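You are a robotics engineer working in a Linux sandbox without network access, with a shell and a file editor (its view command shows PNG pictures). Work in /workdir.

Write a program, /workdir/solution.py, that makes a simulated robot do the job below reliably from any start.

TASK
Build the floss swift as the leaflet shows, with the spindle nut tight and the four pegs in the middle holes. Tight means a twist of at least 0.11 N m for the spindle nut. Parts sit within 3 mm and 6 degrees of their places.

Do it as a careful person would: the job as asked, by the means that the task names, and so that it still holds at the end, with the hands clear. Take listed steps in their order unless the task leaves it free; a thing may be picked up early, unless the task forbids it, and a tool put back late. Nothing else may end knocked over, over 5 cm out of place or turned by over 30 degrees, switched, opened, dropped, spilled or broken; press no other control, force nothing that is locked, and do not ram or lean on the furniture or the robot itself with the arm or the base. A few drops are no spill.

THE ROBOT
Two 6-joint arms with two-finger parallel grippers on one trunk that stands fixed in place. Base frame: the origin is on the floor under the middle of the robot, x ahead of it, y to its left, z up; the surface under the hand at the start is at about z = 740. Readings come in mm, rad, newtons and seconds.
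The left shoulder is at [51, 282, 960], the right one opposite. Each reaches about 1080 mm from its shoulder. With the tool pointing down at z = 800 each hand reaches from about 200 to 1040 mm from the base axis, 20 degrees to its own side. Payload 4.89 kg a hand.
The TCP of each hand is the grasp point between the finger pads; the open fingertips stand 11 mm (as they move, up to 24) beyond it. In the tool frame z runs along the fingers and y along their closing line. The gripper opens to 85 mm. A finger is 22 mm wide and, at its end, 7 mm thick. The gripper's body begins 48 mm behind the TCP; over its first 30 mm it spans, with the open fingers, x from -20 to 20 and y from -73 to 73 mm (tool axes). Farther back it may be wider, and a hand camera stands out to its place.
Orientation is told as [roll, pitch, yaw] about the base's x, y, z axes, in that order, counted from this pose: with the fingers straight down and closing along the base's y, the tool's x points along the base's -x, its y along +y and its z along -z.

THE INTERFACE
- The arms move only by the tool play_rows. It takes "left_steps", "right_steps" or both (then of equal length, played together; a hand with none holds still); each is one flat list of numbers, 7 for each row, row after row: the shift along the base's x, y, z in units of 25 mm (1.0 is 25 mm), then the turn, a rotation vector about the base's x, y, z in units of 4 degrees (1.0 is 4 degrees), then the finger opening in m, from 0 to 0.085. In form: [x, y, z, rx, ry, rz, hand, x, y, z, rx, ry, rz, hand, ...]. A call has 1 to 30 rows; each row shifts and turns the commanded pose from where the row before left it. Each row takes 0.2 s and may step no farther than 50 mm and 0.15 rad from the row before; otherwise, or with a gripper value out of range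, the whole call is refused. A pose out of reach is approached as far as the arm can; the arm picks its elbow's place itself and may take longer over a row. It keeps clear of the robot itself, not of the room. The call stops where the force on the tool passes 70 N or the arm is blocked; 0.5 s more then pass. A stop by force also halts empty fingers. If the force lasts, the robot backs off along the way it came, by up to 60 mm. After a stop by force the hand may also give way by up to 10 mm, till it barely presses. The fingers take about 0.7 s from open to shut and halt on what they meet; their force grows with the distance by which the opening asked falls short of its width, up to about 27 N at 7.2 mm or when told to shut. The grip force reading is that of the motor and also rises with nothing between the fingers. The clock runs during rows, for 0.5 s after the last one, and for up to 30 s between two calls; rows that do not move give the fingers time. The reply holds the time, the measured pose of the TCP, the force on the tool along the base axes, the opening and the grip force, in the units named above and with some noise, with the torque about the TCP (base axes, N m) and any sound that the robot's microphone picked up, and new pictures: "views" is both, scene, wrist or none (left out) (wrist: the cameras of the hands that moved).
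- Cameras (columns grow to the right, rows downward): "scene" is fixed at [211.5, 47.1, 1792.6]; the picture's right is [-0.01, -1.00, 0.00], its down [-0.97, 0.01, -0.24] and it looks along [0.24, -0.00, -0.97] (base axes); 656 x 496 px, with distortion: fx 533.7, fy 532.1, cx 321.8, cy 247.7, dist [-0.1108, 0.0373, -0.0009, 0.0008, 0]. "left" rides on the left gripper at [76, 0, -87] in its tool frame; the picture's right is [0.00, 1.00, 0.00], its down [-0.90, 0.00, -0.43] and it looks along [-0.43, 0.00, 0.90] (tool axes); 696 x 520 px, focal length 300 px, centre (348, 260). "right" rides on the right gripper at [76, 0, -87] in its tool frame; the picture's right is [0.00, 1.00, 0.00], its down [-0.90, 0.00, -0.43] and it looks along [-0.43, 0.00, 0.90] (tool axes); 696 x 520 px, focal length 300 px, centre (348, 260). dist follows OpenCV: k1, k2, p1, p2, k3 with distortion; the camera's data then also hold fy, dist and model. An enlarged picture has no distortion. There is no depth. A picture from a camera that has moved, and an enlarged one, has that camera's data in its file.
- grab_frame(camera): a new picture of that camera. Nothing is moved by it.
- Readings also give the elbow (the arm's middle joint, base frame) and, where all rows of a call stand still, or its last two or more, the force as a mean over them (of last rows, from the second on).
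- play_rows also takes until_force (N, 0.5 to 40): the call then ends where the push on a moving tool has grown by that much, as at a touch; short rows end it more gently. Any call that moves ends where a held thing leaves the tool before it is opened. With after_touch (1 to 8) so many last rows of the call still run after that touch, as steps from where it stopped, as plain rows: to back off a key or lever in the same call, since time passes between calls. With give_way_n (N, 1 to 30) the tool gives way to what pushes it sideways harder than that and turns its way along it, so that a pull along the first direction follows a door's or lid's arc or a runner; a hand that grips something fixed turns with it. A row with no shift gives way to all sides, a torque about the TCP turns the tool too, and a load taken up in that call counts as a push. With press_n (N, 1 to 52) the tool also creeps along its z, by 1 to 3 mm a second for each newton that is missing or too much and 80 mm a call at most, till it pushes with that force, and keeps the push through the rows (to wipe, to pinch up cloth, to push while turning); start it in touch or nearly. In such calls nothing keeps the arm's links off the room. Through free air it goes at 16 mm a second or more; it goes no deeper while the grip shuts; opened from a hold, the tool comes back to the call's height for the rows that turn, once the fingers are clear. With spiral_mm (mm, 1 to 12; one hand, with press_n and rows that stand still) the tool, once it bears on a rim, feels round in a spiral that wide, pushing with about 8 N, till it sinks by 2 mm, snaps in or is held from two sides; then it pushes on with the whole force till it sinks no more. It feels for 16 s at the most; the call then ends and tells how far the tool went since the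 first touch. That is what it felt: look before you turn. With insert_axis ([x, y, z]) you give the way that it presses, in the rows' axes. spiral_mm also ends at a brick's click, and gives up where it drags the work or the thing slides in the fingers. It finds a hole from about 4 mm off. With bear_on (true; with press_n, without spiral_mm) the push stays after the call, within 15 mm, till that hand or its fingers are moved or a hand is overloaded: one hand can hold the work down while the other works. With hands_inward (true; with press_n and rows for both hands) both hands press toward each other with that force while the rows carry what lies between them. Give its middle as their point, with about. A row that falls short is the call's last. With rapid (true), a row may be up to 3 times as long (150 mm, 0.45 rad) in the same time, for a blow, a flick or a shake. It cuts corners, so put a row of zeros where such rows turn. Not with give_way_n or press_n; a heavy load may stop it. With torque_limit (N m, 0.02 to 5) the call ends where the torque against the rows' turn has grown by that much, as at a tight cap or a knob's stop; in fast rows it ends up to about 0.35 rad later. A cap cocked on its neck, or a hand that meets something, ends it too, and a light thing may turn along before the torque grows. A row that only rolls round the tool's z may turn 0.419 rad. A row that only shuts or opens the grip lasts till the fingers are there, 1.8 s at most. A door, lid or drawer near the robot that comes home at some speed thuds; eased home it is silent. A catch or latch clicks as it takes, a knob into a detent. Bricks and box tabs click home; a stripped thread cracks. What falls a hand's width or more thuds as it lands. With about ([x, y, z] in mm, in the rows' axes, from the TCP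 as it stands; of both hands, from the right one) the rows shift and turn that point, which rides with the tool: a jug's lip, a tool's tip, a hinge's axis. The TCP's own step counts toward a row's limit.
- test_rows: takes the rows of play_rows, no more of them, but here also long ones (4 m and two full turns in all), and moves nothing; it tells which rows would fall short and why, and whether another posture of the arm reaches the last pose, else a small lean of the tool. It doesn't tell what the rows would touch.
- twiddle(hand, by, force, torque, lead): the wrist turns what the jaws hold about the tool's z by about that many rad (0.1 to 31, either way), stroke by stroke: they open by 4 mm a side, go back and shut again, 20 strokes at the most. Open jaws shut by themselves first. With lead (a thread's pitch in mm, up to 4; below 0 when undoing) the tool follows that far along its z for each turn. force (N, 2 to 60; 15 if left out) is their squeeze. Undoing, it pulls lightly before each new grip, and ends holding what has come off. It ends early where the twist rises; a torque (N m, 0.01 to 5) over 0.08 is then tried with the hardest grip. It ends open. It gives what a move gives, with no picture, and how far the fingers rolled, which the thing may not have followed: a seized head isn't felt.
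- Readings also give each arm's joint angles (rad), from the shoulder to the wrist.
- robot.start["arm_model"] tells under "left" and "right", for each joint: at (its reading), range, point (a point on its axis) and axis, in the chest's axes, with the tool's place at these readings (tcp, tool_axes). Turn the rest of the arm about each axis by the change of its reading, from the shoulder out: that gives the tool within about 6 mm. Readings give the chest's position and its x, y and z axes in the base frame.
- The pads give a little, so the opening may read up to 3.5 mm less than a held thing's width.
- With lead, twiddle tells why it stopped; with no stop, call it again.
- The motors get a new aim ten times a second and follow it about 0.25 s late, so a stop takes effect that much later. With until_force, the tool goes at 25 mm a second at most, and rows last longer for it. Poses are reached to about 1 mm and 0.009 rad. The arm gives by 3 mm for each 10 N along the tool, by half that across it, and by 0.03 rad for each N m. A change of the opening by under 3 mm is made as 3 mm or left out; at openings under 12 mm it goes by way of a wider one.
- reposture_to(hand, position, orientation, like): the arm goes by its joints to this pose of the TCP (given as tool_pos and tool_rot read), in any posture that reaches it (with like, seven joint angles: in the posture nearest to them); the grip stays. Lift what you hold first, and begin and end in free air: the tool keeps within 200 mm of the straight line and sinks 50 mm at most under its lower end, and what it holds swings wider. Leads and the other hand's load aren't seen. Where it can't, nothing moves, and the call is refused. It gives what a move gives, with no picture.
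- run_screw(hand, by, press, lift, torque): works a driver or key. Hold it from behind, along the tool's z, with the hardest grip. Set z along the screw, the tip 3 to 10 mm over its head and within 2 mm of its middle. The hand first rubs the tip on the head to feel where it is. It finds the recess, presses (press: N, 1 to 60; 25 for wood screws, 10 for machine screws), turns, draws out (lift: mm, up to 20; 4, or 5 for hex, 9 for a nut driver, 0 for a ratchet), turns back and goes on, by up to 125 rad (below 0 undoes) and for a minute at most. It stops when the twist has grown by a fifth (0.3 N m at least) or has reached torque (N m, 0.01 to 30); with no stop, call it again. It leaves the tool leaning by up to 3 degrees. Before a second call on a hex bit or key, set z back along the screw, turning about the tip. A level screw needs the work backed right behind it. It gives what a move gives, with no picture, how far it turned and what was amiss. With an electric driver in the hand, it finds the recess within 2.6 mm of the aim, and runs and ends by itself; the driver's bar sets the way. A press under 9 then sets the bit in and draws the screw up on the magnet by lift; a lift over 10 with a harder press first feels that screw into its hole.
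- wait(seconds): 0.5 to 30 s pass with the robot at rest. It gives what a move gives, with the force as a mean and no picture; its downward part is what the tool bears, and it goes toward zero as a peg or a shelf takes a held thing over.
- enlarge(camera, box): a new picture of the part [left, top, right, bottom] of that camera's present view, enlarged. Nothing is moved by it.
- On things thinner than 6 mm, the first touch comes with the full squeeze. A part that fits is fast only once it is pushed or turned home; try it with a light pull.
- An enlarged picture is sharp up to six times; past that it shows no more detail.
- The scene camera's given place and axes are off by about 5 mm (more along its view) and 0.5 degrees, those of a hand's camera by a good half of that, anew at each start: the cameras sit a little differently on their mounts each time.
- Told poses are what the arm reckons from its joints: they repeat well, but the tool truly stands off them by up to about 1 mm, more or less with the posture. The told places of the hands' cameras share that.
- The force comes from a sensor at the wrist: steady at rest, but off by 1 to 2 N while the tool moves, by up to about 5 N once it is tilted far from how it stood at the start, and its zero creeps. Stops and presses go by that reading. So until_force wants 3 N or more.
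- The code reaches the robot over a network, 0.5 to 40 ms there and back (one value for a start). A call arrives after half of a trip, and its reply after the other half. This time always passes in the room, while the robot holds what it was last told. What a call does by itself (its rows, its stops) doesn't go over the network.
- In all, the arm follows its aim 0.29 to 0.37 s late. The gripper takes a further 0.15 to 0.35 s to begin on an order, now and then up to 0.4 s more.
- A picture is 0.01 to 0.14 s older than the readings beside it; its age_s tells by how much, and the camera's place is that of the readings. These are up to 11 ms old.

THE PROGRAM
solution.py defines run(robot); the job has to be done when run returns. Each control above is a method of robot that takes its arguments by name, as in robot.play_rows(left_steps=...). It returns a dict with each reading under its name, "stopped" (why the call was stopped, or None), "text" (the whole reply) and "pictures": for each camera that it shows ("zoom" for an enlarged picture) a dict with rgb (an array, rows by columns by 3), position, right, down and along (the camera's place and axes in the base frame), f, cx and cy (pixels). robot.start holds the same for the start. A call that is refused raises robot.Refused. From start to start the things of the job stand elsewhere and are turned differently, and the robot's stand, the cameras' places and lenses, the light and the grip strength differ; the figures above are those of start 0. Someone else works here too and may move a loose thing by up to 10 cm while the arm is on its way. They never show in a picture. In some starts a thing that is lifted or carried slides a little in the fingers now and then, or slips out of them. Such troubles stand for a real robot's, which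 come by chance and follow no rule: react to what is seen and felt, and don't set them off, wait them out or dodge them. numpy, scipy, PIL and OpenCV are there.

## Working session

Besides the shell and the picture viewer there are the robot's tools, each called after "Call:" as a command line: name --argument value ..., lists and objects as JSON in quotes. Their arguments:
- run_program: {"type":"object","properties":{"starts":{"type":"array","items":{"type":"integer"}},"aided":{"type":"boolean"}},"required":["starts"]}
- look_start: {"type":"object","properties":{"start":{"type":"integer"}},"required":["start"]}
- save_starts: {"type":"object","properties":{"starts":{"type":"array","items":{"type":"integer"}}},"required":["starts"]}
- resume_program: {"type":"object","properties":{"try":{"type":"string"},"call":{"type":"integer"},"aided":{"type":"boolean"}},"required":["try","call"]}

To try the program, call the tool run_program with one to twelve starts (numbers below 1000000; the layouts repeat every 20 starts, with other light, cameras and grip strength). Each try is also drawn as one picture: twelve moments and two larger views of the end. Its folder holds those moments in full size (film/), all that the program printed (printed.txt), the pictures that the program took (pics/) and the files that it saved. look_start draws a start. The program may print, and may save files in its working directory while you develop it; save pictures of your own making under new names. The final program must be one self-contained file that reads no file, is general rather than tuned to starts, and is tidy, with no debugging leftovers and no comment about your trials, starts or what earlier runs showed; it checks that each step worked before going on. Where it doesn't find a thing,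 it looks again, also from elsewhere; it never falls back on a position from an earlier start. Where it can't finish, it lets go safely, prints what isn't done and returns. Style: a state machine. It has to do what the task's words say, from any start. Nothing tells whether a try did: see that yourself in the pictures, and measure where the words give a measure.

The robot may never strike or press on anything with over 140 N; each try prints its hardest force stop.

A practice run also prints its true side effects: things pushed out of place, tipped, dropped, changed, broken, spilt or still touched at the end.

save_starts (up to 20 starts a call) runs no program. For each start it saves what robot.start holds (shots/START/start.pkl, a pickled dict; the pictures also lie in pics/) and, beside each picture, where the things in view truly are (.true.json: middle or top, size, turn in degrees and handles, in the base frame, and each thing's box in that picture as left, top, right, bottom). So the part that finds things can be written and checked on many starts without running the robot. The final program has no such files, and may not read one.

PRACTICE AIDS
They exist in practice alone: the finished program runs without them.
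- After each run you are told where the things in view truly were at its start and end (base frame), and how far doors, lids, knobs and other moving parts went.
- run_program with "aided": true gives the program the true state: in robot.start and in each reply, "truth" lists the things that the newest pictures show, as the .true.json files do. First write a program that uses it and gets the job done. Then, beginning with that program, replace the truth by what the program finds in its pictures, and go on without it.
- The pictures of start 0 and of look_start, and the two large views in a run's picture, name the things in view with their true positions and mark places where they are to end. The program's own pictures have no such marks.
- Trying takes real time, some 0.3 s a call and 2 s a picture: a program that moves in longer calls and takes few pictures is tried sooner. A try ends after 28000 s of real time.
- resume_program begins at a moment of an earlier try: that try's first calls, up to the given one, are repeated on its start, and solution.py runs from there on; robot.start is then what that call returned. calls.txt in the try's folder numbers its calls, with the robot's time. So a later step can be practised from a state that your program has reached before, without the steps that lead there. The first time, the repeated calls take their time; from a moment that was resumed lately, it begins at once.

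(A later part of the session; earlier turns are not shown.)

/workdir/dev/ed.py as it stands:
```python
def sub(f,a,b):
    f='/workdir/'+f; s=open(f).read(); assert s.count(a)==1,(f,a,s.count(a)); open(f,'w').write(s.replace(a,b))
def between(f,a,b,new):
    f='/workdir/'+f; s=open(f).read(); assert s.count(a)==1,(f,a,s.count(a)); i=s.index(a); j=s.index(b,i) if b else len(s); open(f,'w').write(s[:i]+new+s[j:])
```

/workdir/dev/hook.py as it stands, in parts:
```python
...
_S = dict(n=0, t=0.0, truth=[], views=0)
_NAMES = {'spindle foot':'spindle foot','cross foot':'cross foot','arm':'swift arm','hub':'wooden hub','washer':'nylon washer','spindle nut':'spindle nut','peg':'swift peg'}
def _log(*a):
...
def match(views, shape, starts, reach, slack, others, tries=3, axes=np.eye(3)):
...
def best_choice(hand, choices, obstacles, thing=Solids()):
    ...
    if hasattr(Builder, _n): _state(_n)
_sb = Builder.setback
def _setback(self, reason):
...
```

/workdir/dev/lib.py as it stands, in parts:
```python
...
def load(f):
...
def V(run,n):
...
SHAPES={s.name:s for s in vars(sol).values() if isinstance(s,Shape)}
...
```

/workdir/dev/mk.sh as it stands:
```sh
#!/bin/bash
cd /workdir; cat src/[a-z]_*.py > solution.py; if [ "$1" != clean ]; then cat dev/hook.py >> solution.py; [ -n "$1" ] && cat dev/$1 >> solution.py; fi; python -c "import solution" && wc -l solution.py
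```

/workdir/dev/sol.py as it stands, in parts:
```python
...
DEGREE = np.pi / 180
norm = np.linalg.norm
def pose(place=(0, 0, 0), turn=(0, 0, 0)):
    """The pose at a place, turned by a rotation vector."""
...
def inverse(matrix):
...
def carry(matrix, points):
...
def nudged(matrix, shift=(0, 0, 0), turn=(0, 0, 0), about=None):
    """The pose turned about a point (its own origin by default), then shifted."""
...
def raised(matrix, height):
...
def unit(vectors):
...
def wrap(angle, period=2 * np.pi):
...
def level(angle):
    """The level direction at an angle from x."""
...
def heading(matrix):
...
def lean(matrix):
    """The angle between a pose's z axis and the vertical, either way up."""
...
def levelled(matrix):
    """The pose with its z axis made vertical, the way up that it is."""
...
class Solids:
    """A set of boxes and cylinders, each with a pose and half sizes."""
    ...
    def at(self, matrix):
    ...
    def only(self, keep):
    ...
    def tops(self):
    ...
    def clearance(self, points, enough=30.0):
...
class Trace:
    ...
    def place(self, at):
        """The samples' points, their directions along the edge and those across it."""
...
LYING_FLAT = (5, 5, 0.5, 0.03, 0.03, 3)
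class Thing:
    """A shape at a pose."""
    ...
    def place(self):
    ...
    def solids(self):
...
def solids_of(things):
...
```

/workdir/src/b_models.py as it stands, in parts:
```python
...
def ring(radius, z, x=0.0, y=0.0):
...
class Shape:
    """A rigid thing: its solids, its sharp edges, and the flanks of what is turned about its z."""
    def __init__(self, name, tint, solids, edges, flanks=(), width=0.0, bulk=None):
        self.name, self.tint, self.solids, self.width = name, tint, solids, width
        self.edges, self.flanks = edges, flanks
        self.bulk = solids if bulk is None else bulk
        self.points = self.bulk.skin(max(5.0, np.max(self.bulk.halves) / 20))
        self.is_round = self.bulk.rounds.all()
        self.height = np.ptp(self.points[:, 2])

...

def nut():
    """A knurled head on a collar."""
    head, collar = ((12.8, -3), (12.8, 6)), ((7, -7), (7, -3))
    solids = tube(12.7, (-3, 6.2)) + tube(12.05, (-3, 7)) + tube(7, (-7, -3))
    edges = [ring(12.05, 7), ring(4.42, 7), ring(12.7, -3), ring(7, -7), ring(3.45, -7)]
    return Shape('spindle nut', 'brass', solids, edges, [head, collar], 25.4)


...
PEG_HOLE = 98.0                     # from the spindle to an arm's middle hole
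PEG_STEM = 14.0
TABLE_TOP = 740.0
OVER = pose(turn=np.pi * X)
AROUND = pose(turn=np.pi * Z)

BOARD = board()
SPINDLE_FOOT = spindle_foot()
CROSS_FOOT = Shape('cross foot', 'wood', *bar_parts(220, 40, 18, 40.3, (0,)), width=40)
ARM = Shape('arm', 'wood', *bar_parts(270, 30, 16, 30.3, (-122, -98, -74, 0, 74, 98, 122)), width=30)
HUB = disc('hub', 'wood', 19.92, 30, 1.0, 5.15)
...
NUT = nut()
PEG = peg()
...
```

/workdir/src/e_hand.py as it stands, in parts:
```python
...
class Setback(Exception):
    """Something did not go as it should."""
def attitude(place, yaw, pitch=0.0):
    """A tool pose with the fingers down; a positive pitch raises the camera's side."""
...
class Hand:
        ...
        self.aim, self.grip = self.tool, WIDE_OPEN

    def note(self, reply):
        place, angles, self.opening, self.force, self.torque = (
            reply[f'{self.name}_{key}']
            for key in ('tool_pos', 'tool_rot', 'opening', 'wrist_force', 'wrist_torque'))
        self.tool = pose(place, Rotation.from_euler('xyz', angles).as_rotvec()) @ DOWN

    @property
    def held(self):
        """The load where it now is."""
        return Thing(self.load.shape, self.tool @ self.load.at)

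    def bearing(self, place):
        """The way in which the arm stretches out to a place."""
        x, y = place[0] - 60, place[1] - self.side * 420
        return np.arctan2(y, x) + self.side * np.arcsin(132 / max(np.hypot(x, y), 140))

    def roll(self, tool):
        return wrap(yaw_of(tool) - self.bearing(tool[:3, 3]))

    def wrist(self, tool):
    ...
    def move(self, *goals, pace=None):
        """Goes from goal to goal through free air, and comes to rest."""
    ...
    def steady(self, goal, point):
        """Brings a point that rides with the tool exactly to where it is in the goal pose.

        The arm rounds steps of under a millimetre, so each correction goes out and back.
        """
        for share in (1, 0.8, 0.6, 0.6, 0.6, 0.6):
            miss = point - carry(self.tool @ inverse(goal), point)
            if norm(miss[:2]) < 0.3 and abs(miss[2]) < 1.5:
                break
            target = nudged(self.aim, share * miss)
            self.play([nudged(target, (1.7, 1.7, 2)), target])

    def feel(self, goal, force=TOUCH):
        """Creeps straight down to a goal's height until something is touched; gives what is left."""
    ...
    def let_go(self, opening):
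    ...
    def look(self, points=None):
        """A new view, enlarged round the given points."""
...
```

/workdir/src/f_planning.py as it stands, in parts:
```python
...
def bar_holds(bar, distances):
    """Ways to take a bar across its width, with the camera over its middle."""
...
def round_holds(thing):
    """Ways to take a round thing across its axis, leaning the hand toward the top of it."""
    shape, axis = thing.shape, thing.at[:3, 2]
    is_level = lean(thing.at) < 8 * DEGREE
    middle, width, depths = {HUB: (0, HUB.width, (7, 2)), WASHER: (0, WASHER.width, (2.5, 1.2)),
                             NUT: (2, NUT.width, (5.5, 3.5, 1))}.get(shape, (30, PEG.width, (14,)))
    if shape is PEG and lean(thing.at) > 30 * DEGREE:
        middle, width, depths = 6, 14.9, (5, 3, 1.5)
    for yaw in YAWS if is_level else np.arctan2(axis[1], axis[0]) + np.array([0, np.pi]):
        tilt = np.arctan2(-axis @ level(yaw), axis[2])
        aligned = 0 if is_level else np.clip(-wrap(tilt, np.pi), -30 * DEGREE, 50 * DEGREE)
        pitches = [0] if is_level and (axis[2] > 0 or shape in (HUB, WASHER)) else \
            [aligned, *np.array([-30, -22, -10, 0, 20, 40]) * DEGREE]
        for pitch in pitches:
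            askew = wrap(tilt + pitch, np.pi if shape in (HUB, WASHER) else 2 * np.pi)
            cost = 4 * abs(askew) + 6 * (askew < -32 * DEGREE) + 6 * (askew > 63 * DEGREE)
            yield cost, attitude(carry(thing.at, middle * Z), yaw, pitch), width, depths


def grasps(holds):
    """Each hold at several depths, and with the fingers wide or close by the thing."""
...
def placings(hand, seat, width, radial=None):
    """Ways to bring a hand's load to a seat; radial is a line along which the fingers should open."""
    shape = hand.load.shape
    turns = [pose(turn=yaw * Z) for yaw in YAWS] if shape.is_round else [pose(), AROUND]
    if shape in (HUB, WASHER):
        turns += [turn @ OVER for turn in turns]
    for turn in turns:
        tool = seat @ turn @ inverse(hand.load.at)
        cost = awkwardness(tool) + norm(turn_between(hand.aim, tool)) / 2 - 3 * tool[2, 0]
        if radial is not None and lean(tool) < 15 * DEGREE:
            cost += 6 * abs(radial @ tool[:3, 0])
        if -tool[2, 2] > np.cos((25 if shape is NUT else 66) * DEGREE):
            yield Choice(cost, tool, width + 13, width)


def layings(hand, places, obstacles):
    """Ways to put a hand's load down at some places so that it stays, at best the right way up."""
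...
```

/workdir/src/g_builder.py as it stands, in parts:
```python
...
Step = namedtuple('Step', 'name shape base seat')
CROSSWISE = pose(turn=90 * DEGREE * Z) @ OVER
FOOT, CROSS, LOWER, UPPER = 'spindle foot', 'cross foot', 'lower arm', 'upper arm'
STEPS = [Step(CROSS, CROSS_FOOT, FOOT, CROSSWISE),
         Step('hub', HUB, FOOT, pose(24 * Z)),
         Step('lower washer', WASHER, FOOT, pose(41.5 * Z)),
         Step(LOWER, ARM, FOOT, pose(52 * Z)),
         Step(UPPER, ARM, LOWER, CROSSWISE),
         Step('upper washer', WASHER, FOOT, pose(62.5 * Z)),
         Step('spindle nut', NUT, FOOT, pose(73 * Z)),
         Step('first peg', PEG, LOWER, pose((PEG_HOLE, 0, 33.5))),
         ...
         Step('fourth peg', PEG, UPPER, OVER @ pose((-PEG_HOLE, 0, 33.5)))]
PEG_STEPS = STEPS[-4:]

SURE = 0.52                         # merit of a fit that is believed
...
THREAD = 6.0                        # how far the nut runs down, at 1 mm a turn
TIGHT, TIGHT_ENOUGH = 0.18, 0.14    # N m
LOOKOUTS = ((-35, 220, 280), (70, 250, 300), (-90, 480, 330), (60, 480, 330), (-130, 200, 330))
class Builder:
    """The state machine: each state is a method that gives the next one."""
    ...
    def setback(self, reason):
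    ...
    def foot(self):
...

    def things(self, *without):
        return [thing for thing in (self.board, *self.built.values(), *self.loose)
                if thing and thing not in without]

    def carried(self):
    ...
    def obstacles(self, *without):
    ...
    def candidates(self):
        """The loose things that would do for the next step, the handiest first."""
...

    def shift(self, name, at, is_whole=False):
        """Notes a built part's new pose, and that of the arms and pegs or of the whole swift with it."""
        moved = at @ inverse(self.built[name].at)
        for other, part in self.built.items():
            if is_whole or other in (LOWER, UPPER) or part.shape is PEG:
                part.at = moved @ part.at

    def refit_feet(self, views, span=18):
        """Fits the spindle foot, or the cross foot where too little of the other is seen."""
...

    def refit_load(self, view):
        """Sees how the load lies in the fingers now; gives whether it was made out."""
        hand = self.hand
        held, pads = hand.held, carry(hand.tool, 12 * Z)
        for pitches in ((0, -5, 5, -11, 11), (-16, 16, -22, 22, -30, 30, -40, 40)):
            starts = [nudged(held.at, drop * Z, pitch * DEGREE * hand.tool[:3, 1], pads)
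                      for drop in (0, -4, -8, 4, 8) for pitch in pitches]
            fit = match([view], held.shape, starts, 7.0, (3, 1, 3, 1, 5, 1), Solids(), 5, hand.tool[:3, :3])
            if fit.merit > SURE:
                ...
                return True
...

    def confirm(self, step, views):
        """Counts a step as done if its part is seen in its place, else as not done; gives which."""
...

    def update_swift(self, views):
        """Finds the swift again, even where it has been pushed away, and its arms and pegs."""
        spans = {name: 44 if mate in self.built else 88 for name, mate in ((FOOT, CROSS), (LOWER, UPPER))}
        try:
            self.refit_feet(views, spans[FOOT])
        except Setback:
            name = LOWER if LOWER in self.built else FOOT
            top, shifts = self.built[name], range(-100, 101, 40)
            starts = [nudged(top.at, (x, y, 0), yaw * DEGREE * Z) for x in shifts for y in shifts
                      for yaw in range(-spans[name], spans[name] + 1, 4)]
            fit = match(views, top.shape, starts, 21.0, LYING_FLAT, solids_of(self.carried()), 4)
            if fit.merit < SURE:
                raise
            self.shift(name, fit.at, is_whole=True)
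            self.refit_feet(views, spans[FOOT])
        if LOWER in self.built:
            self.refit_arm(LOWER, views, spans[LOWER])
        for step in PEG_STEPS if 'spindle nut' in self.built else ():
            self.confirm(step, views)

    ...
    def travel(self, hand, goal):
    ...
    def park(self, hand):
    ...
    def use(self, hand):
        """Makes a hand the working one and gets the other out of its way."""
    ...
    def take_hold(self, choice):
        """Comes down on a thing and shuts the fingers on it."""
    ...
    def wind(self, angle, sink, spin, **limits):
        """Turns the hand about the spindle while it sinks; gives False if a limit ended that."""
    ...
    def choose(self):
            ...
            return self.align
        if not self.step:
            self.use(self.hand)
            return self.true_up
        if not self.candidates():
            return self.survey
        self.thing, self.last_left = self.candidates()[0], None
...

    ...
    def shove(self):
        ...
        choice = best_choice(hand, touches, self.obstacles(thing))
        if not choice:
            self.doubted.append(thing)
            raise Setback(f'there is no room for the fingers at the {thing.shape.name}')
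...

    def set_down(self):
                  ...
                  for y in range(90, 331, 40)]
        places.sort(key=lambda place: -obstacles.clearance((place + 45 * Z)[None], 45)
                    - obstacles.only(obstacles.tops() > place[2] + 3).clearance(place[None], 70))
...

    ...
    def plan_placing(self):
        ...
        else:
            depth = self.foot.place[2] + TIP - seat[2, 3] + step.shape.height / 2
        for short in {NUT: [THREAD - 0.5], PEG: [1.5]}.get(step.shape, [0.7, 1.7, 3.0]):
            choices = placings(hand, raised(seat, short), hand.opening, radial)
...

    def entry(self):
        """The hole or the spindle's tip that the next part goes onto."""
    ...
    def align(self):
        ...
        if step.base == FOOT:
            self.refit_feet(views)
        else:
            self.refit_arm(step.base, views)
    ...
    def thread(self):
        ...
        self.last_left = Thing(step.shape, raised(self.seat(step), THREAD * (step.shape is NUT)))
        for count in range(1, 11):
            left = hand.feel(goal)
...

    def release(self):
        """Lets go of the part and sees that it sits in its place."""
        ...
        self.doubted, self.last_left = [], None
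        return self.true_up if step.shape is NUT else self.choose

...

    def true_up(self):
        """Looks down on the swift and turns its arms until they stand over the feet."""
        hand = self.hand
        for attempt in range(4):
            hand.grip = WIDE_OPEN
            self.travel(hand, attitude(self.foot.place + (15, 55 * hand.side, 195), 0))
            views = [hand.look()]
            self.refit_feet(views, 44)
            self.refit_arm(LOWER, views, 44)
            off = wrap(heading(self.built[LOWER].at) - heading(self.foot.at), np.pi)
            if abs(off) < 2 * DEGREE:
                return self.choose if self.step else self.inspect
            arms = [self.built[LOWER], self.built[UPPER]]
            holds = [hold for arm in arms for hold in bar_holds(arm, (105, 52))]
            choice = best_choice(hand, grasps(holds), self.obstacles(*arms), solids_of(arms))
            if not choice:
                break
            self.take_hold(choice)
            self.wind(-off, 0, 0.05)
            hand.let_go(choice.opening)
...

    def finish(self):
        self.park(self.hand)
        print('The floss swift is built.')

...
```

View /workdir/pics/m.png

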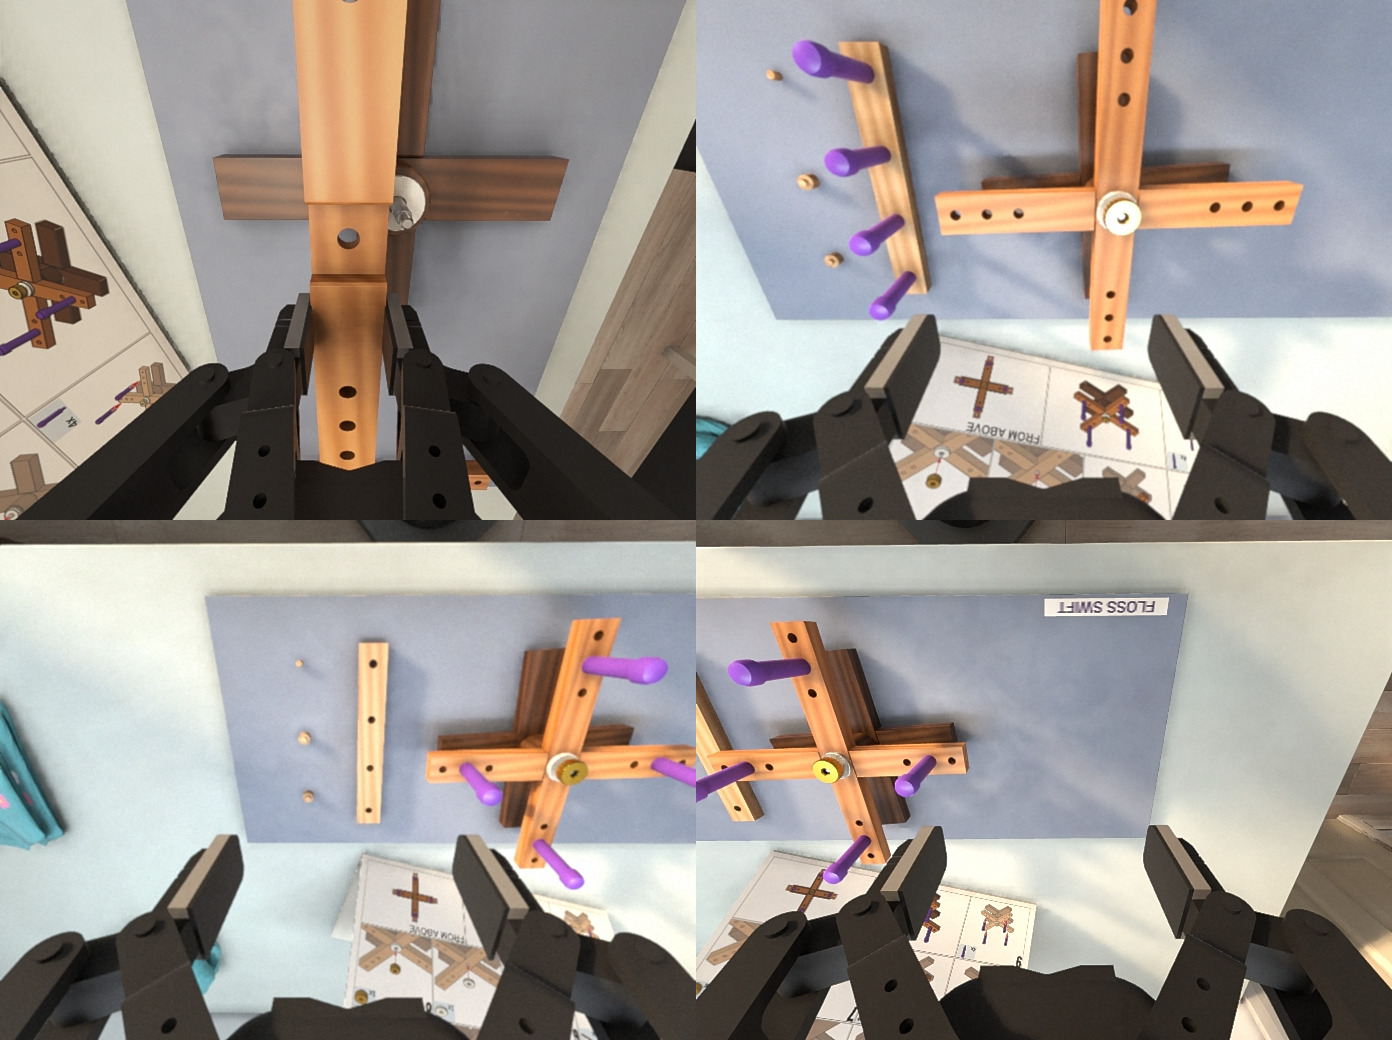

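```bash
cd /workdir/dev; python - <<'E'
from ed import *
B='src/g_builder.py'
sub('src/b_models.py',"self.is_round = self.bulk.rounds.all()","self.is_round = bool(self.bulk.rounds.all())")
sub('src/b_models.py','''def nut():''','''def feet():
    """The spindle foot with the cross foot on it."""
    edges = [np.c_[carry(CROSSWISE, edge[:, :3]), edge[:, 3:] @ CROSSWISE[:3, :3].T] for edge in CROSS_FOOT.edges]
    return Shape('feet', 'wood', SPINDLE_FOOT.solids + CROSS_FOOT.solids.at(CROSSWISE),
                 SPINDLE_FOOT.edges + edges, SPINDLE_FOOT.flanks)


def nut():''')
sub('src/b_models.py',"AROUND = pose(turn=np.pi * Z)\n","AROUND = pose(turn=np.pi * Z)\nCROSSWISE = pose(turn=90 * DEGREE * Z) @ OVER\n")
sub('src/b_models.py',"PEG_STEM = 14.0\n","PEG_STEM = 14.0\nPEG_TIP = -39.5 * Z\n")
sub('src/b_models.py',"ARM = Shape(","FEET = feet()\nARM = Shape(")
sub(B,"CROSSWISE = pose(turn=90 * DEGREE * Z) @ OVER\n","")
sub(B,"FOOT, CROSS, LOWER, UPPER = 'spindle foot', 'cross foot', 'lower arm', 'upper arm'","FOOT, CROSS, LOWER, UPPER, TOP = 'spindle foot', 'cross foot', 'lower arm', 'upper arm', 'spindle nut'")
between(B,"         Step('spindle nut', NUT","PEG_STEPS =",'''         Step(TOP, NUT, FOOT, pose(73 * Z)),
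         Step('first peg', PEG, UPPER, OVER @ pose((PEG_HOLE, 0, 33.5))),
         Step('second peg', PEG, UPPER, OVER @ pose((-PEG_HOLE, 0, 33.5))),
         Step('third peg', PEG, LOWER, pose((PEG_HOLE, 0, 33.5))),
         Step('fourth peg', PEG, LOWER, pose((-PEG_HOLE, 0, 33.5)))]
''')
sub(B,"TIGHT, TIGHT_ENOUGH = 0.18, 0.14 ","TIGHT, TIGHT_ENOUGH = 0.165, 0.135")
sub(B,"0.135   # N m","0.135  # N m")
between(B,"    def shift(self, name, at","    def refit_load",'''    def shift(self, name, at):
        """Notes a built part's new pose. The others go along, but arms and feet turn each on their own."""
        before = self.built[name].at
        spins = {other: part.shape in (ARM, PEG) for other, part in self.built.items()}
        for other, part in self.built.items():
            part.at = (at @ inverse(before) @ part.at if spins[other] == spins[name]
                       else nudged(part.at, at[:3, 3] - before[:3, 3]))

    def refit_arm(self, name, views, span=12):
        """Fits an arm, which turns freely on the spindle and rocks a little."""
        arm = self.built[name]
        starts = [nudged(levelled(arm.at), turn=yaw * DEGREE * Z) for yaw in range(-span, span + 1, 2)]
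        self.shift(name, self.fit(arm, views, starts, 7.0, (3, 3, 0.5, 0.5, 0.5, 3)))

    def refit_swift(self, views, span=18):
        """Fits the feet and the spindle; once arms hide much of them, these tell where the middle is."""
        reach, slack, enough = 8.0, LYING_FLAT, SURE
        if LOWER in self.built:
            self.refit_arm(LOWER, views, span if UPPER in self.built else 2 * span)
            reach, slack, enough = 0.0, (0.4, 0.4, *LYING_FLAT[2:]), 0.3
        feet = [self.built[name] for name in (FOOT, CROSS) if name in self.built]
        shape, span = (FEET, span) if CROSS in self.built else (SPINDLE_FOOT, 2 * span)
        starts = [nudged(self.foot.at, turn=yaw * DEGREE * Z) for yaw in range(-span, span + 1, 2)]
        fit = match(views, shape, starts, reach, slack, solids_of(self.things(*feet) + self.carried()))
        if fit.merit < enough:
            raise Setback('the feet are not where they were expected')
        self.shift(FOOT, fit.at)

''')
between(B,"    def update_swift(self, views):","    # Ways",'''    def update_swift(self, views):
        """Finds the swift again, even where it has been pushed away, and sees which pegs are in it."""
        try:
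            self.refit_swift(views, 44)
        except Setback:
            name = LOWER if LOWER in self.built else FOOT
            top, shifts = self.built[name], range(-100, 101, 40)
            span = 44 if (UPPER if name == LOWER else CROSS) in self.built else 88
            starts = [nudged(top.at, (x, y, 0), yaw * DEGREE * Z) for x in shifts for y in shifts
                      for yaw in range(-span, span + 1, 4)]
            fit = match(views, top.shape, starts, 21.0, LYING_FLAT, solids_of(self.carried()), 4)
            if fit.merit < SURE:
                raise
            self.shift(name, fit.at)
            self.refit_swift(views, 44)
        for step in PEG_STEPS if TOP in self.built else ():
            self.confirm(step, views)

''')
sub(B,'''    def things(self, *without):''','''    @property
    def askew(self):
        """How far the arms are turned from standing over the feet."""
        return wrap(heading(self.built[LOWER].at) - heading(self.foot.at), np.pi)

    def things(self, *without):''')
between(B,'''        if not self.step:
            self.use(self.hand)''',"        if not self.candidates():\n            return self.survey",'''        if self.step in (PEG_STEPS[0], None) and abs(self.askew) > (2 if self.step else 4) * DEGREE:
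            return self.true_up
        if not self.step:
            return self.finish
''')
sub(B,"            self.refit_feet(views)\n        else:","            self.refit_swift(views)\n        else:")
sub(B,"{NUT: [THREAD - 0.5], PEG: [1.5]}","{NUT: [THREAD - 0.5], PEG: [0.3]}")
between(B,"        for count in range(1, 11):","    def release(self):",'''        for count in range(1, 9):
            left = hand.feel(goal)
            if 1.8 < left < 7 and self.refit_load(hand.look(hand.held.points)):
                left = min(left, hand.held.place[2] - self.last_left.place[2] - 0.7)
            if left <= 1.8:
                return self.start_nut if step.shape is NUT else self.release
            aside = 0.5 * np.sqrt(count) * level(2.4 * count)
            hand.move(raised(hand.aim, 2), nudged(goal, aside + (hand.tool[2, 3] - goal[2, 3] + 2) * Z))
        raise Setback('the part did not go down the spindle')

    def sight_peg(self):
        """Sees where the held peg's tip is from the mouth of its hole, and how far that is pushed down."""
        hand, arm, hole = self.hand, self.built[self.step.base], self.entry()
        views = [hand.look(np.r_[hand.held.points, hole + ring(30.0, 0)[:, :3]]), hand.look()]
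        if not self.refit_load(views[0]):
            raise Setback('the peg is not to be seen in the fingers')
        down = unit(np.cross(Z, hole - arm.place))
        starts = [nudged(arm.at, turn=tilt * DEGREE * down) for tilt in (0, 2, 4, -2)]
        mouth = carry(self.fit(arm, views, starts, 2.0, (1, 1, 1, 1, 3, 2)) @ inverse(arm.at), hole)
        return carry(hand.held.at, PEG_TIP) - mouth, hole[2] - mouth[2]

    def insert_peg(self):
        """Lowers the peg bit by bit and draws it back where it tips the arm, as a jolt throws pegs out."""
        hand = self.hand
        for _ in range(30):
            off, dip = self.sight_peg()
            depth, aside = -off[2], off * (1, 1, 0)
            if dip > 0.9:
                rise = dip + (depth + 2.5 if depth < 4 else 0.5)
            elif depth > PEG_STEM - 1.2:
                return self.release
            else:
                if depth < -1:
                    hand.steady(nudged(hand.tool, -aside), carry(hand.held.at, PEG_TIP) - aside)
                rise = depth - next(stage for stage in (3.4, 5.8, 9.8, PEG_STEM - 0.2) if stage > depth + 0.9)
            hand.move(raised(hand.aim, rise), pace=1.6)
        raise Setback('the peg does not go into its hole')

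''')
sub(B,"return self.true_up if step.shape is NUT else self.choose","return self.survey if self.step in (PEG_STEPS[0], None) else self.choose")
between(B,"    def true_up(self):","    def finish(self):",'''    def true_up(self):
        """Turns the arms until they stand over the feet."""
        self.use(self.hand)
        hand, arms, turn = self.hand, [self.built[LOWER], self.built[UPPER]], -self.askew
        hand.grip = ARM.width + 22
        self.travel(hand, attitude(self.foot.place + (15, 55 * hand.side, 195), 0))
        self.refit_arm(LOWER, [hand.look()])
        holds = [hold for arm in arms for hold in bar_holds(arm, (105, 52))]
        choice = best_choice(hand, grasps(holds), self.obstacles(*arms), solids_of(arms))
        if not choice:
            self.hand = self.idle_hand
            raise Setback('there is no room for the fingers at the arms')
        self.take_hold(choice)
        self.wind(turn, 0, 0.03)
        hand.let_go(choice.opening)
        self.shift(LOWER, nudged(self.built[LOWER].at, turn=turn * Z))
        return self.setback('the arms had to be turned to stand over the feet')

''')
sub(B,'''        self.park(self.hand)
        print('The floss swift is built.')''','''        for hand in (self.left, self.right):
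            self.park(hand)
        print('The floss swift is built.')''')
between(B,"        places.sort(key=","        if not choice:\n            raise Setback(f'there is no place",'''        high, low = (obstacles.only(obstacles.tops() > TABLE_TOP + height) for height in (45, 12))
        places.sort(key=lambda place: -high.clearance(place[None], 160) - 2 * low.clearance(place[None], 50))
        choice = best_choice(hand, layings(hand, places[self.setbacks[self.step.name]:][:6], obstacles), obstacles)
''')
P='src/f_planning.py'
sub(P,'''    if shape is PEG and lean(thing.at) > 30 * DEGREE:
        middle, width, depths = 6, 14.9, (5, 3, 1.5)
''','''    is_fallen = shape is PEG and lean(thing.at) > 30 * DEGREE
''')
sub(P,'''        for pitch in pitches:
            askew''','''        for pitch in pitches:
            if is_fallen:
                middle, width, depths = 6, 14.9, (np.array([6, 4.5, 3]) - 9.2 * abs(np.sin(pitch))) / np.cos(pitch)
            askew''')
sub(P,'''        if radial is not None and lean(tool) < 15 * DEGREE:
            cost += 6 * abs(radial @ tool[:3, 0])''','''        if radial is not None:
            cost += 6 * norm(np.cross(radial, tool[:3, 1]))''')
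sub('src/e_hand.py',"for share in (1, 0.8, 0.6, 0.6, 0.6, 0.6):","for share in (1, 0.8, 0.6, 0.6, 0.6, 0.6, 0.6, 0.6):")
sub('src/e_hand.py',"norm(miss[:2]) < 0.3 and","norm(miss[:2]) < 0.25 and")
sub('dev/hook.py',"_NAMES = {","_NAMES = {'feet':'cross foot',")
sub('dev/hook.py',"_sb = Builder.setback","""_sp = Builder.sight_peg
def _sight(self):
    off, dip = _sp(self); out = unit((self.entry() - self.foot.place) * (1, 1, 0))
    _log('      sight r %.2f t %.2f depth %.1f dip %.1f' % (off @ out, off @ np.cross(Z, out), -off[2], dip)); return off, dip
Builder.sight_peg = _sight
_sb = Builder.setback""")
E
./mk.sh; cat > off.py <<'E'
from lib import *
class Stub:
    class Refused(Exception): pass
    start={f'{h}_{k}':v for h in('left','right') for k,v in dict(tool_pos=[0,0,0],tool_rot=[0,0,0],opening=85,wrist_force=[0,0,0],wrist_torque=[0,0,0]).items()}
    def test_rows(s,**k): return {'text':'every row is in reach'}
def builder(run,call,state='*'):
    d='/workdir/runs/%s_start%s/'%tuple(run.split('_'))
    D=pickle.load(open(sorted(glob.glob(d+'s%03d_%s.pkl'%(call,state)))[0],'rb'))
    b=Builder(Stub()); b.board=Thing(BOARD,D['board'])
    shapes={s.name:s.shape for s in STEPS}; shapes[FOOT]=SPINDLE_FOOT
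    b.built={k:Thing(shapes[k],v) for k,v in D['built'].items()}
    b.loose=[Thing(SHAPES[n],at) for n,at in D['loose']]
    b.room=Solids(**D['room']); b.area=Solids(**D['area'])
    for h in (b.left,b.right):
        h.aim,h.grip,h.mount,h.cast,l=D['hands'][h.name]; h.load=l and Thing(SHAPES[l[0]],l[1]); h.tool=h.aim; h.opening=h.load.shape.width if l else h.grip
    b.hand=getattr(b,D['hand'])
    if D.get('thing') is not None: b.thing=b.loose[D['thing']]
    return b
def tr(v,name): return [(x['centre'],x.get('turn_deg',x.get('turn'))) for x in v.truth if x['name']==name]
E
cat > t.py <<'E'
from off import *
_m=sol.match
def mm(*a,**k):
    f=_m(*a,**k); print('   ',a[1].name,'%.2f %d'%(f.merit,f.seen),f.at[:3,3],'%.1f'%np.degrees(heading(f.at))); return f
sol.match=mm
for run,call,vs in [('024_3',347,(350,351)),('024_3',355,(358,359)),('024_3',344,(346,)),('024_5',267,(270,271)),('024_5',255,(257,)),('024_5',267,(266,)),('024_0',311,(314,315)),('024_5',179,None),('024_1',149,(152,153))]:
    b=builder(run,call)
    if vs is None:
        fs=sorted(int(f[-7:-4]) for f in glob.glob('/workdir/runs/024_start5/v*.pkl')); vs=[n for n in fs if n>call][:2]
    views=[V(run,n) for n in vs]; print(run,vs,tr(views[-1],'cross foot'),tr(views[-1],'swift arm')[:1])
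    if b.hand.load: b.hand.tool=views[0].tool if len(vs)>1 and np.allclose(views[0].tool,views[1].tool) else b.hand.tool
    t=time.time(); b.refit_swift(views,44); print('  %.1fs'%(time.time()-t))
E
python t.py
```

```text
1692 solution.py
024_3 (350, 351) [([551.0, -1.0, 758.0], None)] [([551.0, -1.0, 810.0], None)]
    arm 0.80 420 [551.25  -1.68 810.19] 91.5
    feet 0.44 236 [549.93   3.46 757.82] 91.6
  1.1s
024_3 (358, 359) [([551.0, -1.0, 758.0], None)] [([551.0, -1.0, 810.0], None)]
    arm 0.73 445 [551.    -1.59 810.57] 91.5
    feet 0.46 236 [549.76   3.48 758.02] 91.5
  1.1s
024_3 (346,) [([551.0, -1.0, 758.0], None)] [([551.0, -1.0, 810.0], None)]
    arm 0.80 205 [551.23  -1.35 809.85] 91.5
    feet 0.21 94 [550.31   4.16 757.75] 93.9Traceback (most recent call last):
  File "/workdir/dev/t.py", line 12, in <module>
    t=time.time(); b.refit_swift(views,44); print('  %.1fs'%(time.time()-t))
                   ~~~~~~~~~~~~~^^^^^^^^^^
  File "/workdir/dev/sol.py", line 1140, in refit_swift
    raise Setback('the feet are not where they were expected')
sol.Setback: the feet are not where they were expected
```

```bash
cd /workdir/dev; python - <<'E'
from ed import *
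B='src/g_builder.py'
sub(B,'''            reach, slack, enough = 0.0, (0.4''','''            self.foot.at[:2, 3] = self.built[LOWER].place[:2]
            reach, slack, enough = 0.0, (0.4''')
E
sed -i "s/x.get('turn_deg',x.get('turn'))/[x[k] for k in x if 'turn' in k or 'yaw' in k]/" off.py; python t.py
```

```text
024_3 (350, 351) [([551.0, -1.0, 758.0], [5.0])] [([551.0, -1.0, 810.0], [-88.0])]
    arm 0.80 420 [551.25  -1.68 810.19] 91.5
    feet 0.60 232 [550.77  -1.78 758.09] 94.0
  1.0s
024_3 (358, 359) [([551.0, -1.0, 758.0], [5.0])] [([551.0, -1.0, 810.0], [-88.0])]
    arm 0.73 445 [551.    -1.59 810.57] 91.5
    feet 0.60 232 [550.58  -1.75 758.25] 94.0
  1.0s
024_3 (346,) [([551.0, -1.0, 758.0], [5.0])] [([551.0, -1.0, 810.0], [-88.0])]
    arm 0.80 205 [551.23  -1.35 809.85] 91.5
    feet 0.48 101 [551.18  -1.35 757.61] 94.0
  0.5s
024_5 (270, 271) [([601.0, 100.0, 758.0], [-13.0])] [([600.0, 100.0, 810.0], [-102.0])]
    arm 0.95 502 [600.6  100.24 809.96] 77.6
    feet 0.68 368 [600.61  99.97 758.3 ] 76.7
  0.9s
024_5 (257,) [([601.0, 100.0, 758.0], [-13.0])] [([601.0, 100.0, 810.0], [-100.0])]
    arm 0.94 253 [600.6   99.75 810.12] 79.6
    feet 0.65 162 [600.9   99.73 757.31] 76.9
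  0.4s
024_5 (266,) [([601.0, 100.0, 758.0], [-13.0])] [([600.0, 100.0, 810.0], [-102.0])]
    arm 0.93 253 [600.58 100.46 809.93] 77.6
    feet 0.61 162 [600.76 100.12 757.61] 76.8
  0.4s
024_0 (314, 315) [([502.0, 100.0, 758.0], [1.0])] [([502.0, 100.0, 810.0], [90.0])]
    arm 0.95 435 [502.69  99.9  810.36] 89.8
    feet 0.83 374 [502.72 100.2  758.67] 90.8
  1.0s
024_5 [183, 184] [([600.0, 100.0, 758.0], [0.0])] [([600.0, 100.0, 810.0], [-90.0])]
    arm 0.95 344 [600.41  99.68 810.01] 90.3
    feet 0.63 161 [600.8   99.84 757.47] 89.8
  0.7s
024_1 (152, 153) [([500.0, 49.0, 758.0], [-1.0])] [([424.0, 269.0, 998.0], [0.0])]
    feet 0.87 672 [500.54  48.68 758.04] 89.3
  0.5s
```

```bash
cd /workdir; dev/mk.sh; df -h /workdir | tail -1; du -sh runs
```

```text
1693 solution.py
/dev/vda        252G  4.3G   77G   6% /
2.8G	runs
```

Call:
run_program --starts '[2,4,6,7,8,10,11,13]' --aided true

```text
start 2: the program ran to its end; ended at 531 s after 423 calls; force stops 0; side effects: none; picture: runs/031_start2/film.png
truly, at the start (base frame, mm): cross foot middle [395.0, 295.0, 758.0], turned 0.0 degrees; wooden hub middle [425.0, -232.0, 764.0], turned -17.0 degrees; nylon washer middle [390.0, -175.0, 760.0], turned -90.0 degrees; nylon washer middle [470.0, -175.0, 760.0], turned -90.0 degrees; swift arm middle [403.0, 365.0, 757.0], turned 0.0 degrees; swift arm middle [403.0, 430.0, 757.0], turned 0.0 degrees; swift peg middle [305.0, -95.0, 790.0], turned -90.0 degrees; swift peg middle [365.0, -95.0, 790.0], turned -90.0 degrees; swift peg middle [425.0, -95.0, 790.0], turned -90.0 degrees; swift peg middle [485.0, -95.0, 790.0], turned -90.0 degrees; swift leaflet middle [734.0, 79.0, 873.0], turned -81.0 degrees; spindle foot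 middle [400.0, 100.0, 791.0], turned -90.0 degrees; floss swift board middle [395.0, 100.0, 752.0], turned -90.0 degrees
truly, at the end (base frame, mm): cross foot middle [401.0, 100.0, 758.0], turned 6.0 degrees; wooden hub middle [401.0, 100.0, 782.0], turned -10.0 degrees; nylon washer middle [401.0, 100.0, 820.0], turned -81.0 degrees; swift arm middle [400.0, 100.0, 810.0], turned -86.0 degrees; swift arm middle [400.0, 100.0, 810.0], turned 5.0 degrees; swift peg middle [303.0, 92.0, 843.0], turned -175.0 degrees; swift peg middle [393.0, 198.0, 843.0], turned -86.0 degrees; swift peg middle [408.0, 2.0, 843.0], turned -85.0 degrees; swift peg middle [498.0, 108.0, 843.0], turned -175.0 degrees; spindle nut middle [401.0, 100.0, 831.0], turned 63.0 degrees; folded teal t-shirt middle [440.0, -625.0, 771.0], turned -89.0 degrees; folded teal t-shirt middle [450.0, -620.0, 750.0], turned -91.0 degrees
first peg: the arms had to be turned to stand over the feet
The floss swift is built.

start 4: the program ran to its end; ended at 515 s after 433 calls; force stops 0; side effects: none; picture: runs/031_start4/film.png
truly, at the start (base frame, mm): cross foot middle [545.0, 195.0, 758.0], turned 0.0 degrees; wooden hub middle [477.0, -387.0, 760.0], turned 73.0 degrees; nylon washer middle [540.0, -275.0, 760.0], turned -90.0 degrees; nylon washer middle [620.0, -275.0, 760.0], turned -90.0 degrees; swift arm middle [553.0, 265.0, 757.0], turned 0.0 degrees; swift arm middle [553.0, 330.0, 757.0], turned 0.0 degrees; swift peg middle [455.0, -195.0, 790.0], turned -90.0 degrees; swift peg middle [515.0, -195.0, 790.0], turned -90.0 degrees; swift peg middle [575.0, -195.0, 790.0], turned -90.0 degrees; swift peg middle [635.0, -195.0, 790.0], turned -90.0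 degrees; spindle nut middle [397.0, -278.0, 756.0], turned 171.0 degrees; spindle foot middle [550.0, 0.0, 791.0], turned -90.0 degrees; floss swift board middle [545.0, 0.0, 752.0], turned -90.0 degrees; swift leaflet middle [856.0, -80.0, 873.0], turned -101.0 degrees
truly, at the end (base frame, mm): cross foot middle [551.0, 0.0, 758.0], turned 4.0 degrees; wooden hub middle [551.0, 0.0, 782.0], turned 1.0 degrees; nylon washer middle [551.0, 0.0, 820.0], turned -85.0 degrees; swift arm middle [551.0, 0.0, 810.0], turned -86.0 degrees; swift arm middle [551.0, 0.0, 810.0], turned 4.0 degrees; swift peg middle [453.0, -7.0, 843.0], turned -172.0 degrees; swift peg middle [545.0, 98.0, 843.0], turned -87.0 degrees; swift peg middle [557.0, -98.0, 843.0], turned -86.0 degrees; swift peg middle [649.0, 7.0, 843.0], turned -175.0 degrees; spindle nut middle [551.0, 0.0, 831.0], turned 179.0 degrees; folded teal t-shirt middle [590.0, -724.0, 771.0], turned -89.0 degrees; folded teal t-shirt middle [600.0, -720.0, 750.0], turned -91.0 degrees
cross foot: the cross foot is not where it was expected
first peg: the arms had to be turned to stand over the feet
The floss swift is built.

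start 6: the program ran to its end; ended at 539 s after 400 calls; force stops 0; side effects: none; picture: runs/031_start6/film.png
truly, at the start (base frame, mm): cross foot middle [545.0, 145.0, 758.0], turned 0.0 degrees; wooden hub middle [501.0, -386.0, 764.0], turned -48.0 degrees; nylon washer middle [540.0, -325.0, 760.0], turned -90.0 degrees; nylon washer middle [620.0, -325.0, 760.0], turned -90.0 degrees; swift arm middle [553.0, 215.0, 757.0], turned 0.0 degrees; swift arm middle [553.0, 280.0, 757.0], turned 0.0 degrees; swift peg middle [455.0, -245.0, 790.0], turned -90.0 degrees; swift peg middle [515.0, -245.0, 790.0], turned -90.0 degrees; swift peg middle [575.0, -245.0, 790.0], turned -90.0 degrees; swift peg middle [635.0, -245.0, 790.0], turned -90.0 degrees; spindle nut middle [414.0, -441.0, 747.0], turned 166.0 degrees; spindle foot middle [550.0, -50.0, 791.0], turned -90.0 degrees; floss swift board middle [545.0, -50.0, 752.0], turned -90.0 degrees; folded teal t-shirt middle [590.0, -774.0, 771.0], turned -89.0 degrees
truly, at the end (base frame, mm): cross foot middle [551.0, -51.0, 758.0], turned -3.0 degrees; wooden hub middle [551.0, -51.0, 782.0], turned -49.0 degrees; nylon washer middle [551.0, -51.0, 820.0], turned -94.0 degrees; swift arm middle [551.0, -51.0, 810.0], turned -93.0 degrees; swift arm middle [551.0, -51.0, 810.0], turned -3.0 degrees; swift peg middle [453.0, -45.0, 843.0], turned -3.0 degrees; swift peg middle [557.0, 47.0, 843.0], turned -94.0 degrees; swift peg middle [545.0, -149.0, 843.0], turned -93.0 degrees; swift peg middle [649.0, -57.0, 843.0], turned -3.0 degrees; spindle nut middle [551.0, -51.0, 831.0], turned 90.0 degrees; folded teal t-shirt middle [590.0, -774.0, 771.0], turned -89.0 degrees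; folded teal t-shirt middle [600.0, -770.0, 750.0], turned -91.0 degrees
cross foot: the cross foot is not where it was expected
The floss swift is built.

start 7: the program ran to its end; ended at 516 s after 417 calls; force stops 0; side effects: none; picture: runs/031_start7/film.png
truly, at the start (base frame, mm): cross foot middle [595.0, 145.0, 758.0], turned 0.0 degrees; wooden hub middle [761.0, -342.0, 761.0], turned -101.0 degrees; nylon washer middle [590.0, -325.0, 760.0], turned -90.0 degrees; nylon washer middle [670.0, -325.0, 760.0], turned -90.0 degrees; swift arm middle [603.0, 215.0, 757.0], turned 0.0 degrees; swift arm middle [603.0, 280.0, 757.0], turned 0.0 degrees; swift peg middle [505.0, -245.0, 790.0], turned -90.0 degrees; swift peg middle [565.0, -245.0, 790.0], turned -90.0 degrees; swift peg middle [625.0, -245.0, 790.0], turned -90.0 degrees; swift peg middle [685.0, -245.0, 790.0], turned -90.0 degrees; spindle nut middle [520.0, -400.0, 756.0], turned 81.0 degrees; spindle foot middle [600.0, -50.0, 791.0], turned -90.0 degrees; floss swift board middle [595.0, -50.0, 752.0], turned -90.0 degrees; swift leaflet middle [907.0, 16.0, 873.0], turned -80.0 degrees
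truly, at the end (base frame, mm): cross foot middle [601.0, -50.0, 758.0], turned -4.0 degrees; wooden hub middle [601.0, -50.0, 782.0], turned -105.0 degrees; nylon washer middle [601.0, -50.0, 820.0], turned -94.0 degrees; swift arm middle [601.0, -50.0, 810.0], turned 87.0 degrees; swift arm middle [601.0, -50.0, 810.0], turned -3.0 degrees; swift peg middle [503.0, -45.0, 843.0], turned 13.0 degrees; swift peg middle [606.0, 48.0, 843.0], turned -93.0 degrees; swift peg middle [597.0, -148.0, 843.0], turned -92.0 degrees; swift peg middle [699.0, -55.0, 843.0], turned -2.0 degrees; spindle nut middle [601.0, -50.0, 831.0], turned 84.0 degrees; folded teal t-shirt middle [640.0, -774.0, 771.0], turned -89.0 degrees; folded teal t-shirt middle [650.0, -770.0, 750.0], turned -91.0 degrees
lower arm: stopped in row 5 (left hand): the held thing left the tool; the commanded pose is now the measured one
The floss swift is built.

start 8: the program ran to its end; ended at 477 s after 390 calls; force stops 0; side effects: none; picture: runs/031_start8/film.png
truly, at the start (base frame, mm): cross foot middle [545.0, 245.0, 758.0], turned 0.0 degrees; wooden hub middle [556.0, -309.0, 764.0], turned -90.0 degrees; nylon washer middle [540.0, -225.0, 760.0], turned -90.0 degrees; nylon washer middle [620.0, -225.0, 760.0], turned -90.0 degrees; swift arm middle [553.0, 315.0, 757.0], turned 0.0 degrees; swift arm middle [553.0, 380.0, 757.0], turned 0.0 degrees; swift peg middle [455.0, -145.0, 790.0], turned -90.0 degrees; swift peg middle [515.0, -145.0, 790.0], turned -90.0 degrees; swift peg middle [575.0, -145.0, 790.0], turned -90.0 degrees; swift peg middle [635.0, -145.0, 790.0], turned -90.0 degrees; spindle nut middle [452.0, -328.0, 751.0], turned -46.0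 degrees; spindle foot middle [550.0, 50.0, 791.0], turned -90.0 degrees; floss swift board middle [545.0, 50.0, 752.0], turned -90.0 degrees; swift leaflet middle [866.0, 179.0, 873.0], turned -102.0 degrees; folded teal t-shirt middle [590.0, -675.0, 771.0], turned -89.0 degrees
truly, at the end (base frame, mm): cross foot middle [550.0, 50.0, 758.0], turned 0.0 degrees; wooden hub middle [550.0, 50.0, 782.0], turned -90.0 degrees; nylon washer middle [550.0, 50.0, 820.0], turned -91.0 degrees; swift arm middle [550.0, 50.0, 810.0], turned 88.0 degrees; swift arm middle [550.0, 50.0, 810.0], turned -2.0 degrees; swift peg middle [452.0, 52.0, 843.0], turned -2.0 degrees; swift peg middle [552.0, 148.0, 843.0], turned -92.0 degrees; swift peg middle [547.0, -48.0, 843.0], turned -91.0 degrees; swift peg middle [648.0, 47.0, 843.0], turned -2.0 degrees; spindle nut middle [550.0, 50.0, 831.0], turned 31.0 degrees; folded teal t-shirt middle [590.0, -675.0, 771.0], turned -89.0 degrees; folded teal t-shirt middle [600.0, -671.0, 750.0], turned -91.0 degrees
The floss swift is built.

start 10: the program ran to its end; ended at 536 s after 437 calls; force stops 0; side effects: none; picture: runs/031_start10/film.png
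truly, at the start (base frame, mm): cross foot middle [495.0, 195.0, 758.0], turned 0.0 degrees; wooden hub middle [392.0, -345.0, 764.0], turned 55.0 degrees; nylon washer middle [490.0, -275.0, 760.0], turned -90.0 degrees; nylon washer middle [570.0, -275.0, 760.0], turned -90.0 degrees; swift arm middle [503.0, 265.0, 757.0], turned 0.0 degrees; swift arm middle [503.0, 330.0, 757.0], turned 0.0 degrees; swift peg middle [405.0, -195.0, 790.0], turned -90.0 degrees; swift peg middle [465.0, -195.0, 790.0], turned -90.0 degrees; swift peg middle [525.0, -195.0, 790.0], turned -90.0 degrees; swift peg middle [585.0, -195.0, 790.0], turned -90.0 degrees; spindle nut middle [444.0, -278.0, 756.0], turned -139.0 degrees; spindle foot middle [500.0, 0.0, 791.0], turned -90.0 degrees; floss swift board middle [495.0, 0.0, 752.0], turned -90.0 degrees; swift leaflet middle [816.0, -55.0, 873.0], turned -94.0 degrees
truly, at the end (base frame, mm): cross foot middle [501.0, 0.0, 758.0], turned 3.0 degrees; wooden hub middle [501.0, 0.0, 782.0], turned 60.0 degrees; nylon washer middle [501.0, 0.0, 820.0], turned -84.0 degrees; swift arm middle [501.0, 0.0, 810.0], turned 93.0 degrees; swift arm middle [500.0, 0.0, 810.0], turned 3.0 degrees; swift peg middle [402.0, -5.0, 843.0], turned -177.0 degrees; swift peg middle [496.0, 98.0, 843.0], turned -87.0 degrees; swift peg middle [506.0, -98.0, 843.0], turned -87.0 degrees; swift peg middle [598.0, 6.0, 843.0], turned -177.0 degrees; spindle nut middle [501.0, 0.0, 831.0], turned -129.0 degrees; folded teal t-shirt middle [540.0, -724.0, 771.0], turned -89.0 degrees; folded teal t-shirt middle [550.0, -720.0, 750.0], turned -91.0 degrees
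The floss swift is built.

start 11: the program ran to its end; ended at 518 s after 404 calls; force stops 0; side effects: none; picture: runs/031_start11/film.png
truly, at the start (base frame, mm): cross foot middle [545.0, 195.0, 758.0], turned 0.0 degrees; wooden hub middle [558.0, -395.0, 755.0], turned -147.0 degrees; nylon washer middle [540.0, -275.0, 760.0], turned -90.0 degrees; nylon washer middle [620.0, -275.0, 760.0], turned -90.0 degrees; swift arm middle [558.0, 395.0, 748.0], turned -177.0 degrees; swift arm middle [553.0, 330.0, 757.0], turned 0.0 degrees; swift peg middle [455.0, -195.0, 790.0], turned -90.0 degrees; swift peg middle [515.0, -195.0, 790.0], turned -90.0 degrees; swift peg middle [575.0, -195.0, 790.0], turned -90.0 degrees; swift peg middle [635.0, -195.0, 790.0], turned -90.0 degrees; spindle nut middle [425.0, -368.0, 756.0], turned 78.0 degrees; swift leaflet middle [825.0, 15.0, 873.0], turned -90.0 degrees; spindle foot middle [550.0, 0.0, 791.0], turned -90.0 degrees; floss swift board middle [545.0, 0.0, 752.0], turned -90.0 degrees; folded teal t-shirt middle [590.0, -724.0, 771.0], turned -89.0 degrees; folded teal t-shirt middle [600.0, -720.0, 750.0], turned -91.0 degrees
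truly, at the end (base frame, mm): cross foot middle [550.0, 1.0, 758.0], turned 5.0 degrees; wooden hub middle [550.0, 1.0, 782.0], turned 159.0 degrees; nylon washer middle [550.0, 1.0, 820.0], turned -87.0 degrees; swift arm middle [550.0, 1.0, 810.0], turned -87.0 degrees; swift arm middle [550.0, 1.0, 810.0], turned 4.0 degrees; swift peg middle [452.0, -5.0, 843.0], turned -177.0 degrees; swift peg middle [544.0, 98.0, 843.0], turned -87.0 degrees; swift peg middle [556.0, -97.0, 843.0], turned -87.0 degrees; swift peg middle [647.0, 7.0, 843.0], turned -176.0 degrees; spindle nut middle [550.0, 1.0, 831.0], turned 85.0 degrees; folded teal t-shirt middle [590.0, -724.0, 771.0], turned -89.0 degrees; folded teal t-shirt middle [600.0, -720.0, 750.0], turned -91.0 degrees
The floss swift is built.

start 13: the program ran to its end; ended at 520 s after 421 calls; force stops 0; side effects: none; picture: runs/031_start13/film.png
truly, at the start (base frame, mm): cross foot middle [395.0, 245.0, 758.0], turned 0.0 degrees; wooden hub middle [497.0, -338.0, 760.0], turned 136.0 degrees; nylon washer middle [390.0, -225.0, 760.0], turned -90.0 degrees; nylon washer middle [470.0, -225.0, 760.0], turned -90.0 degrees; swift arm middle [403.0, 315.0, 757.0], turned 0.0 degrees; swift arm middle [403.0, 380.0, 757.0], turned 0.0 degrees; swift peg middle [305.0, -145.0, 790.0], turned -90.0 degrees; swift peg middle [365.0, -145.0, 790.0], turned -90.0 degrees; swift peg middle [425.0, -145.0, 790.0], turned -90.0 degrees; swift peg middle [485.0, -145.0, 790.0], turned -90.0 degrees; spindle nut middle [339.0, -254.0, 756.0], turned -142.0 degrees; swift leaflet middle [698.0, 155.0, 873.0], turned -97.0 degrees; spindle foot middle [400.0, 50.0, 791.0], turned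 -90.0 degrees; floss swift board middle [395.0, 50.0, 752.0], turned -90.0 degrees
truly, at the end (base frame, mm): cross foot middle [401.0, 50.0, 758.0], turned 6.0 degrees; wooden hub middle [401.0, 50.0, 782.0], turned -131.0 degrees; nylon washer middle [401.0, 49.0, 820.0], turned -90.0 degrees; swift arm middle [401.0, 49.0, 810.0], turned 96.0 degrees; swift arm middle [401.0, 49.0, 810.0], turned 6.0 degrees; swift peg middle [303.0, 39.0, 843.0], turned -174.0 degrees; swift peg middle [391.0, 147.0, 843.0], turned -84.0 degrees; swift peg middle [410.0, -48.0, 843.0], turned -84.0 degrees; swift peg middle [498.0, 60.0, 843.0], turned -174.0 degrees; spindle nut middle [401.0, 50.0, 831.0], turned -136.0 degrees; folded teal t-shirt middle [440.0, -675.0, 771.0], turned -89.0 degrees; folded teal t-shirt middle [450.0, -671.0, 750.0], turned -91.0 degrees
first peg: the arms had to be turned to stand over the feet
The floss swift is built.
```

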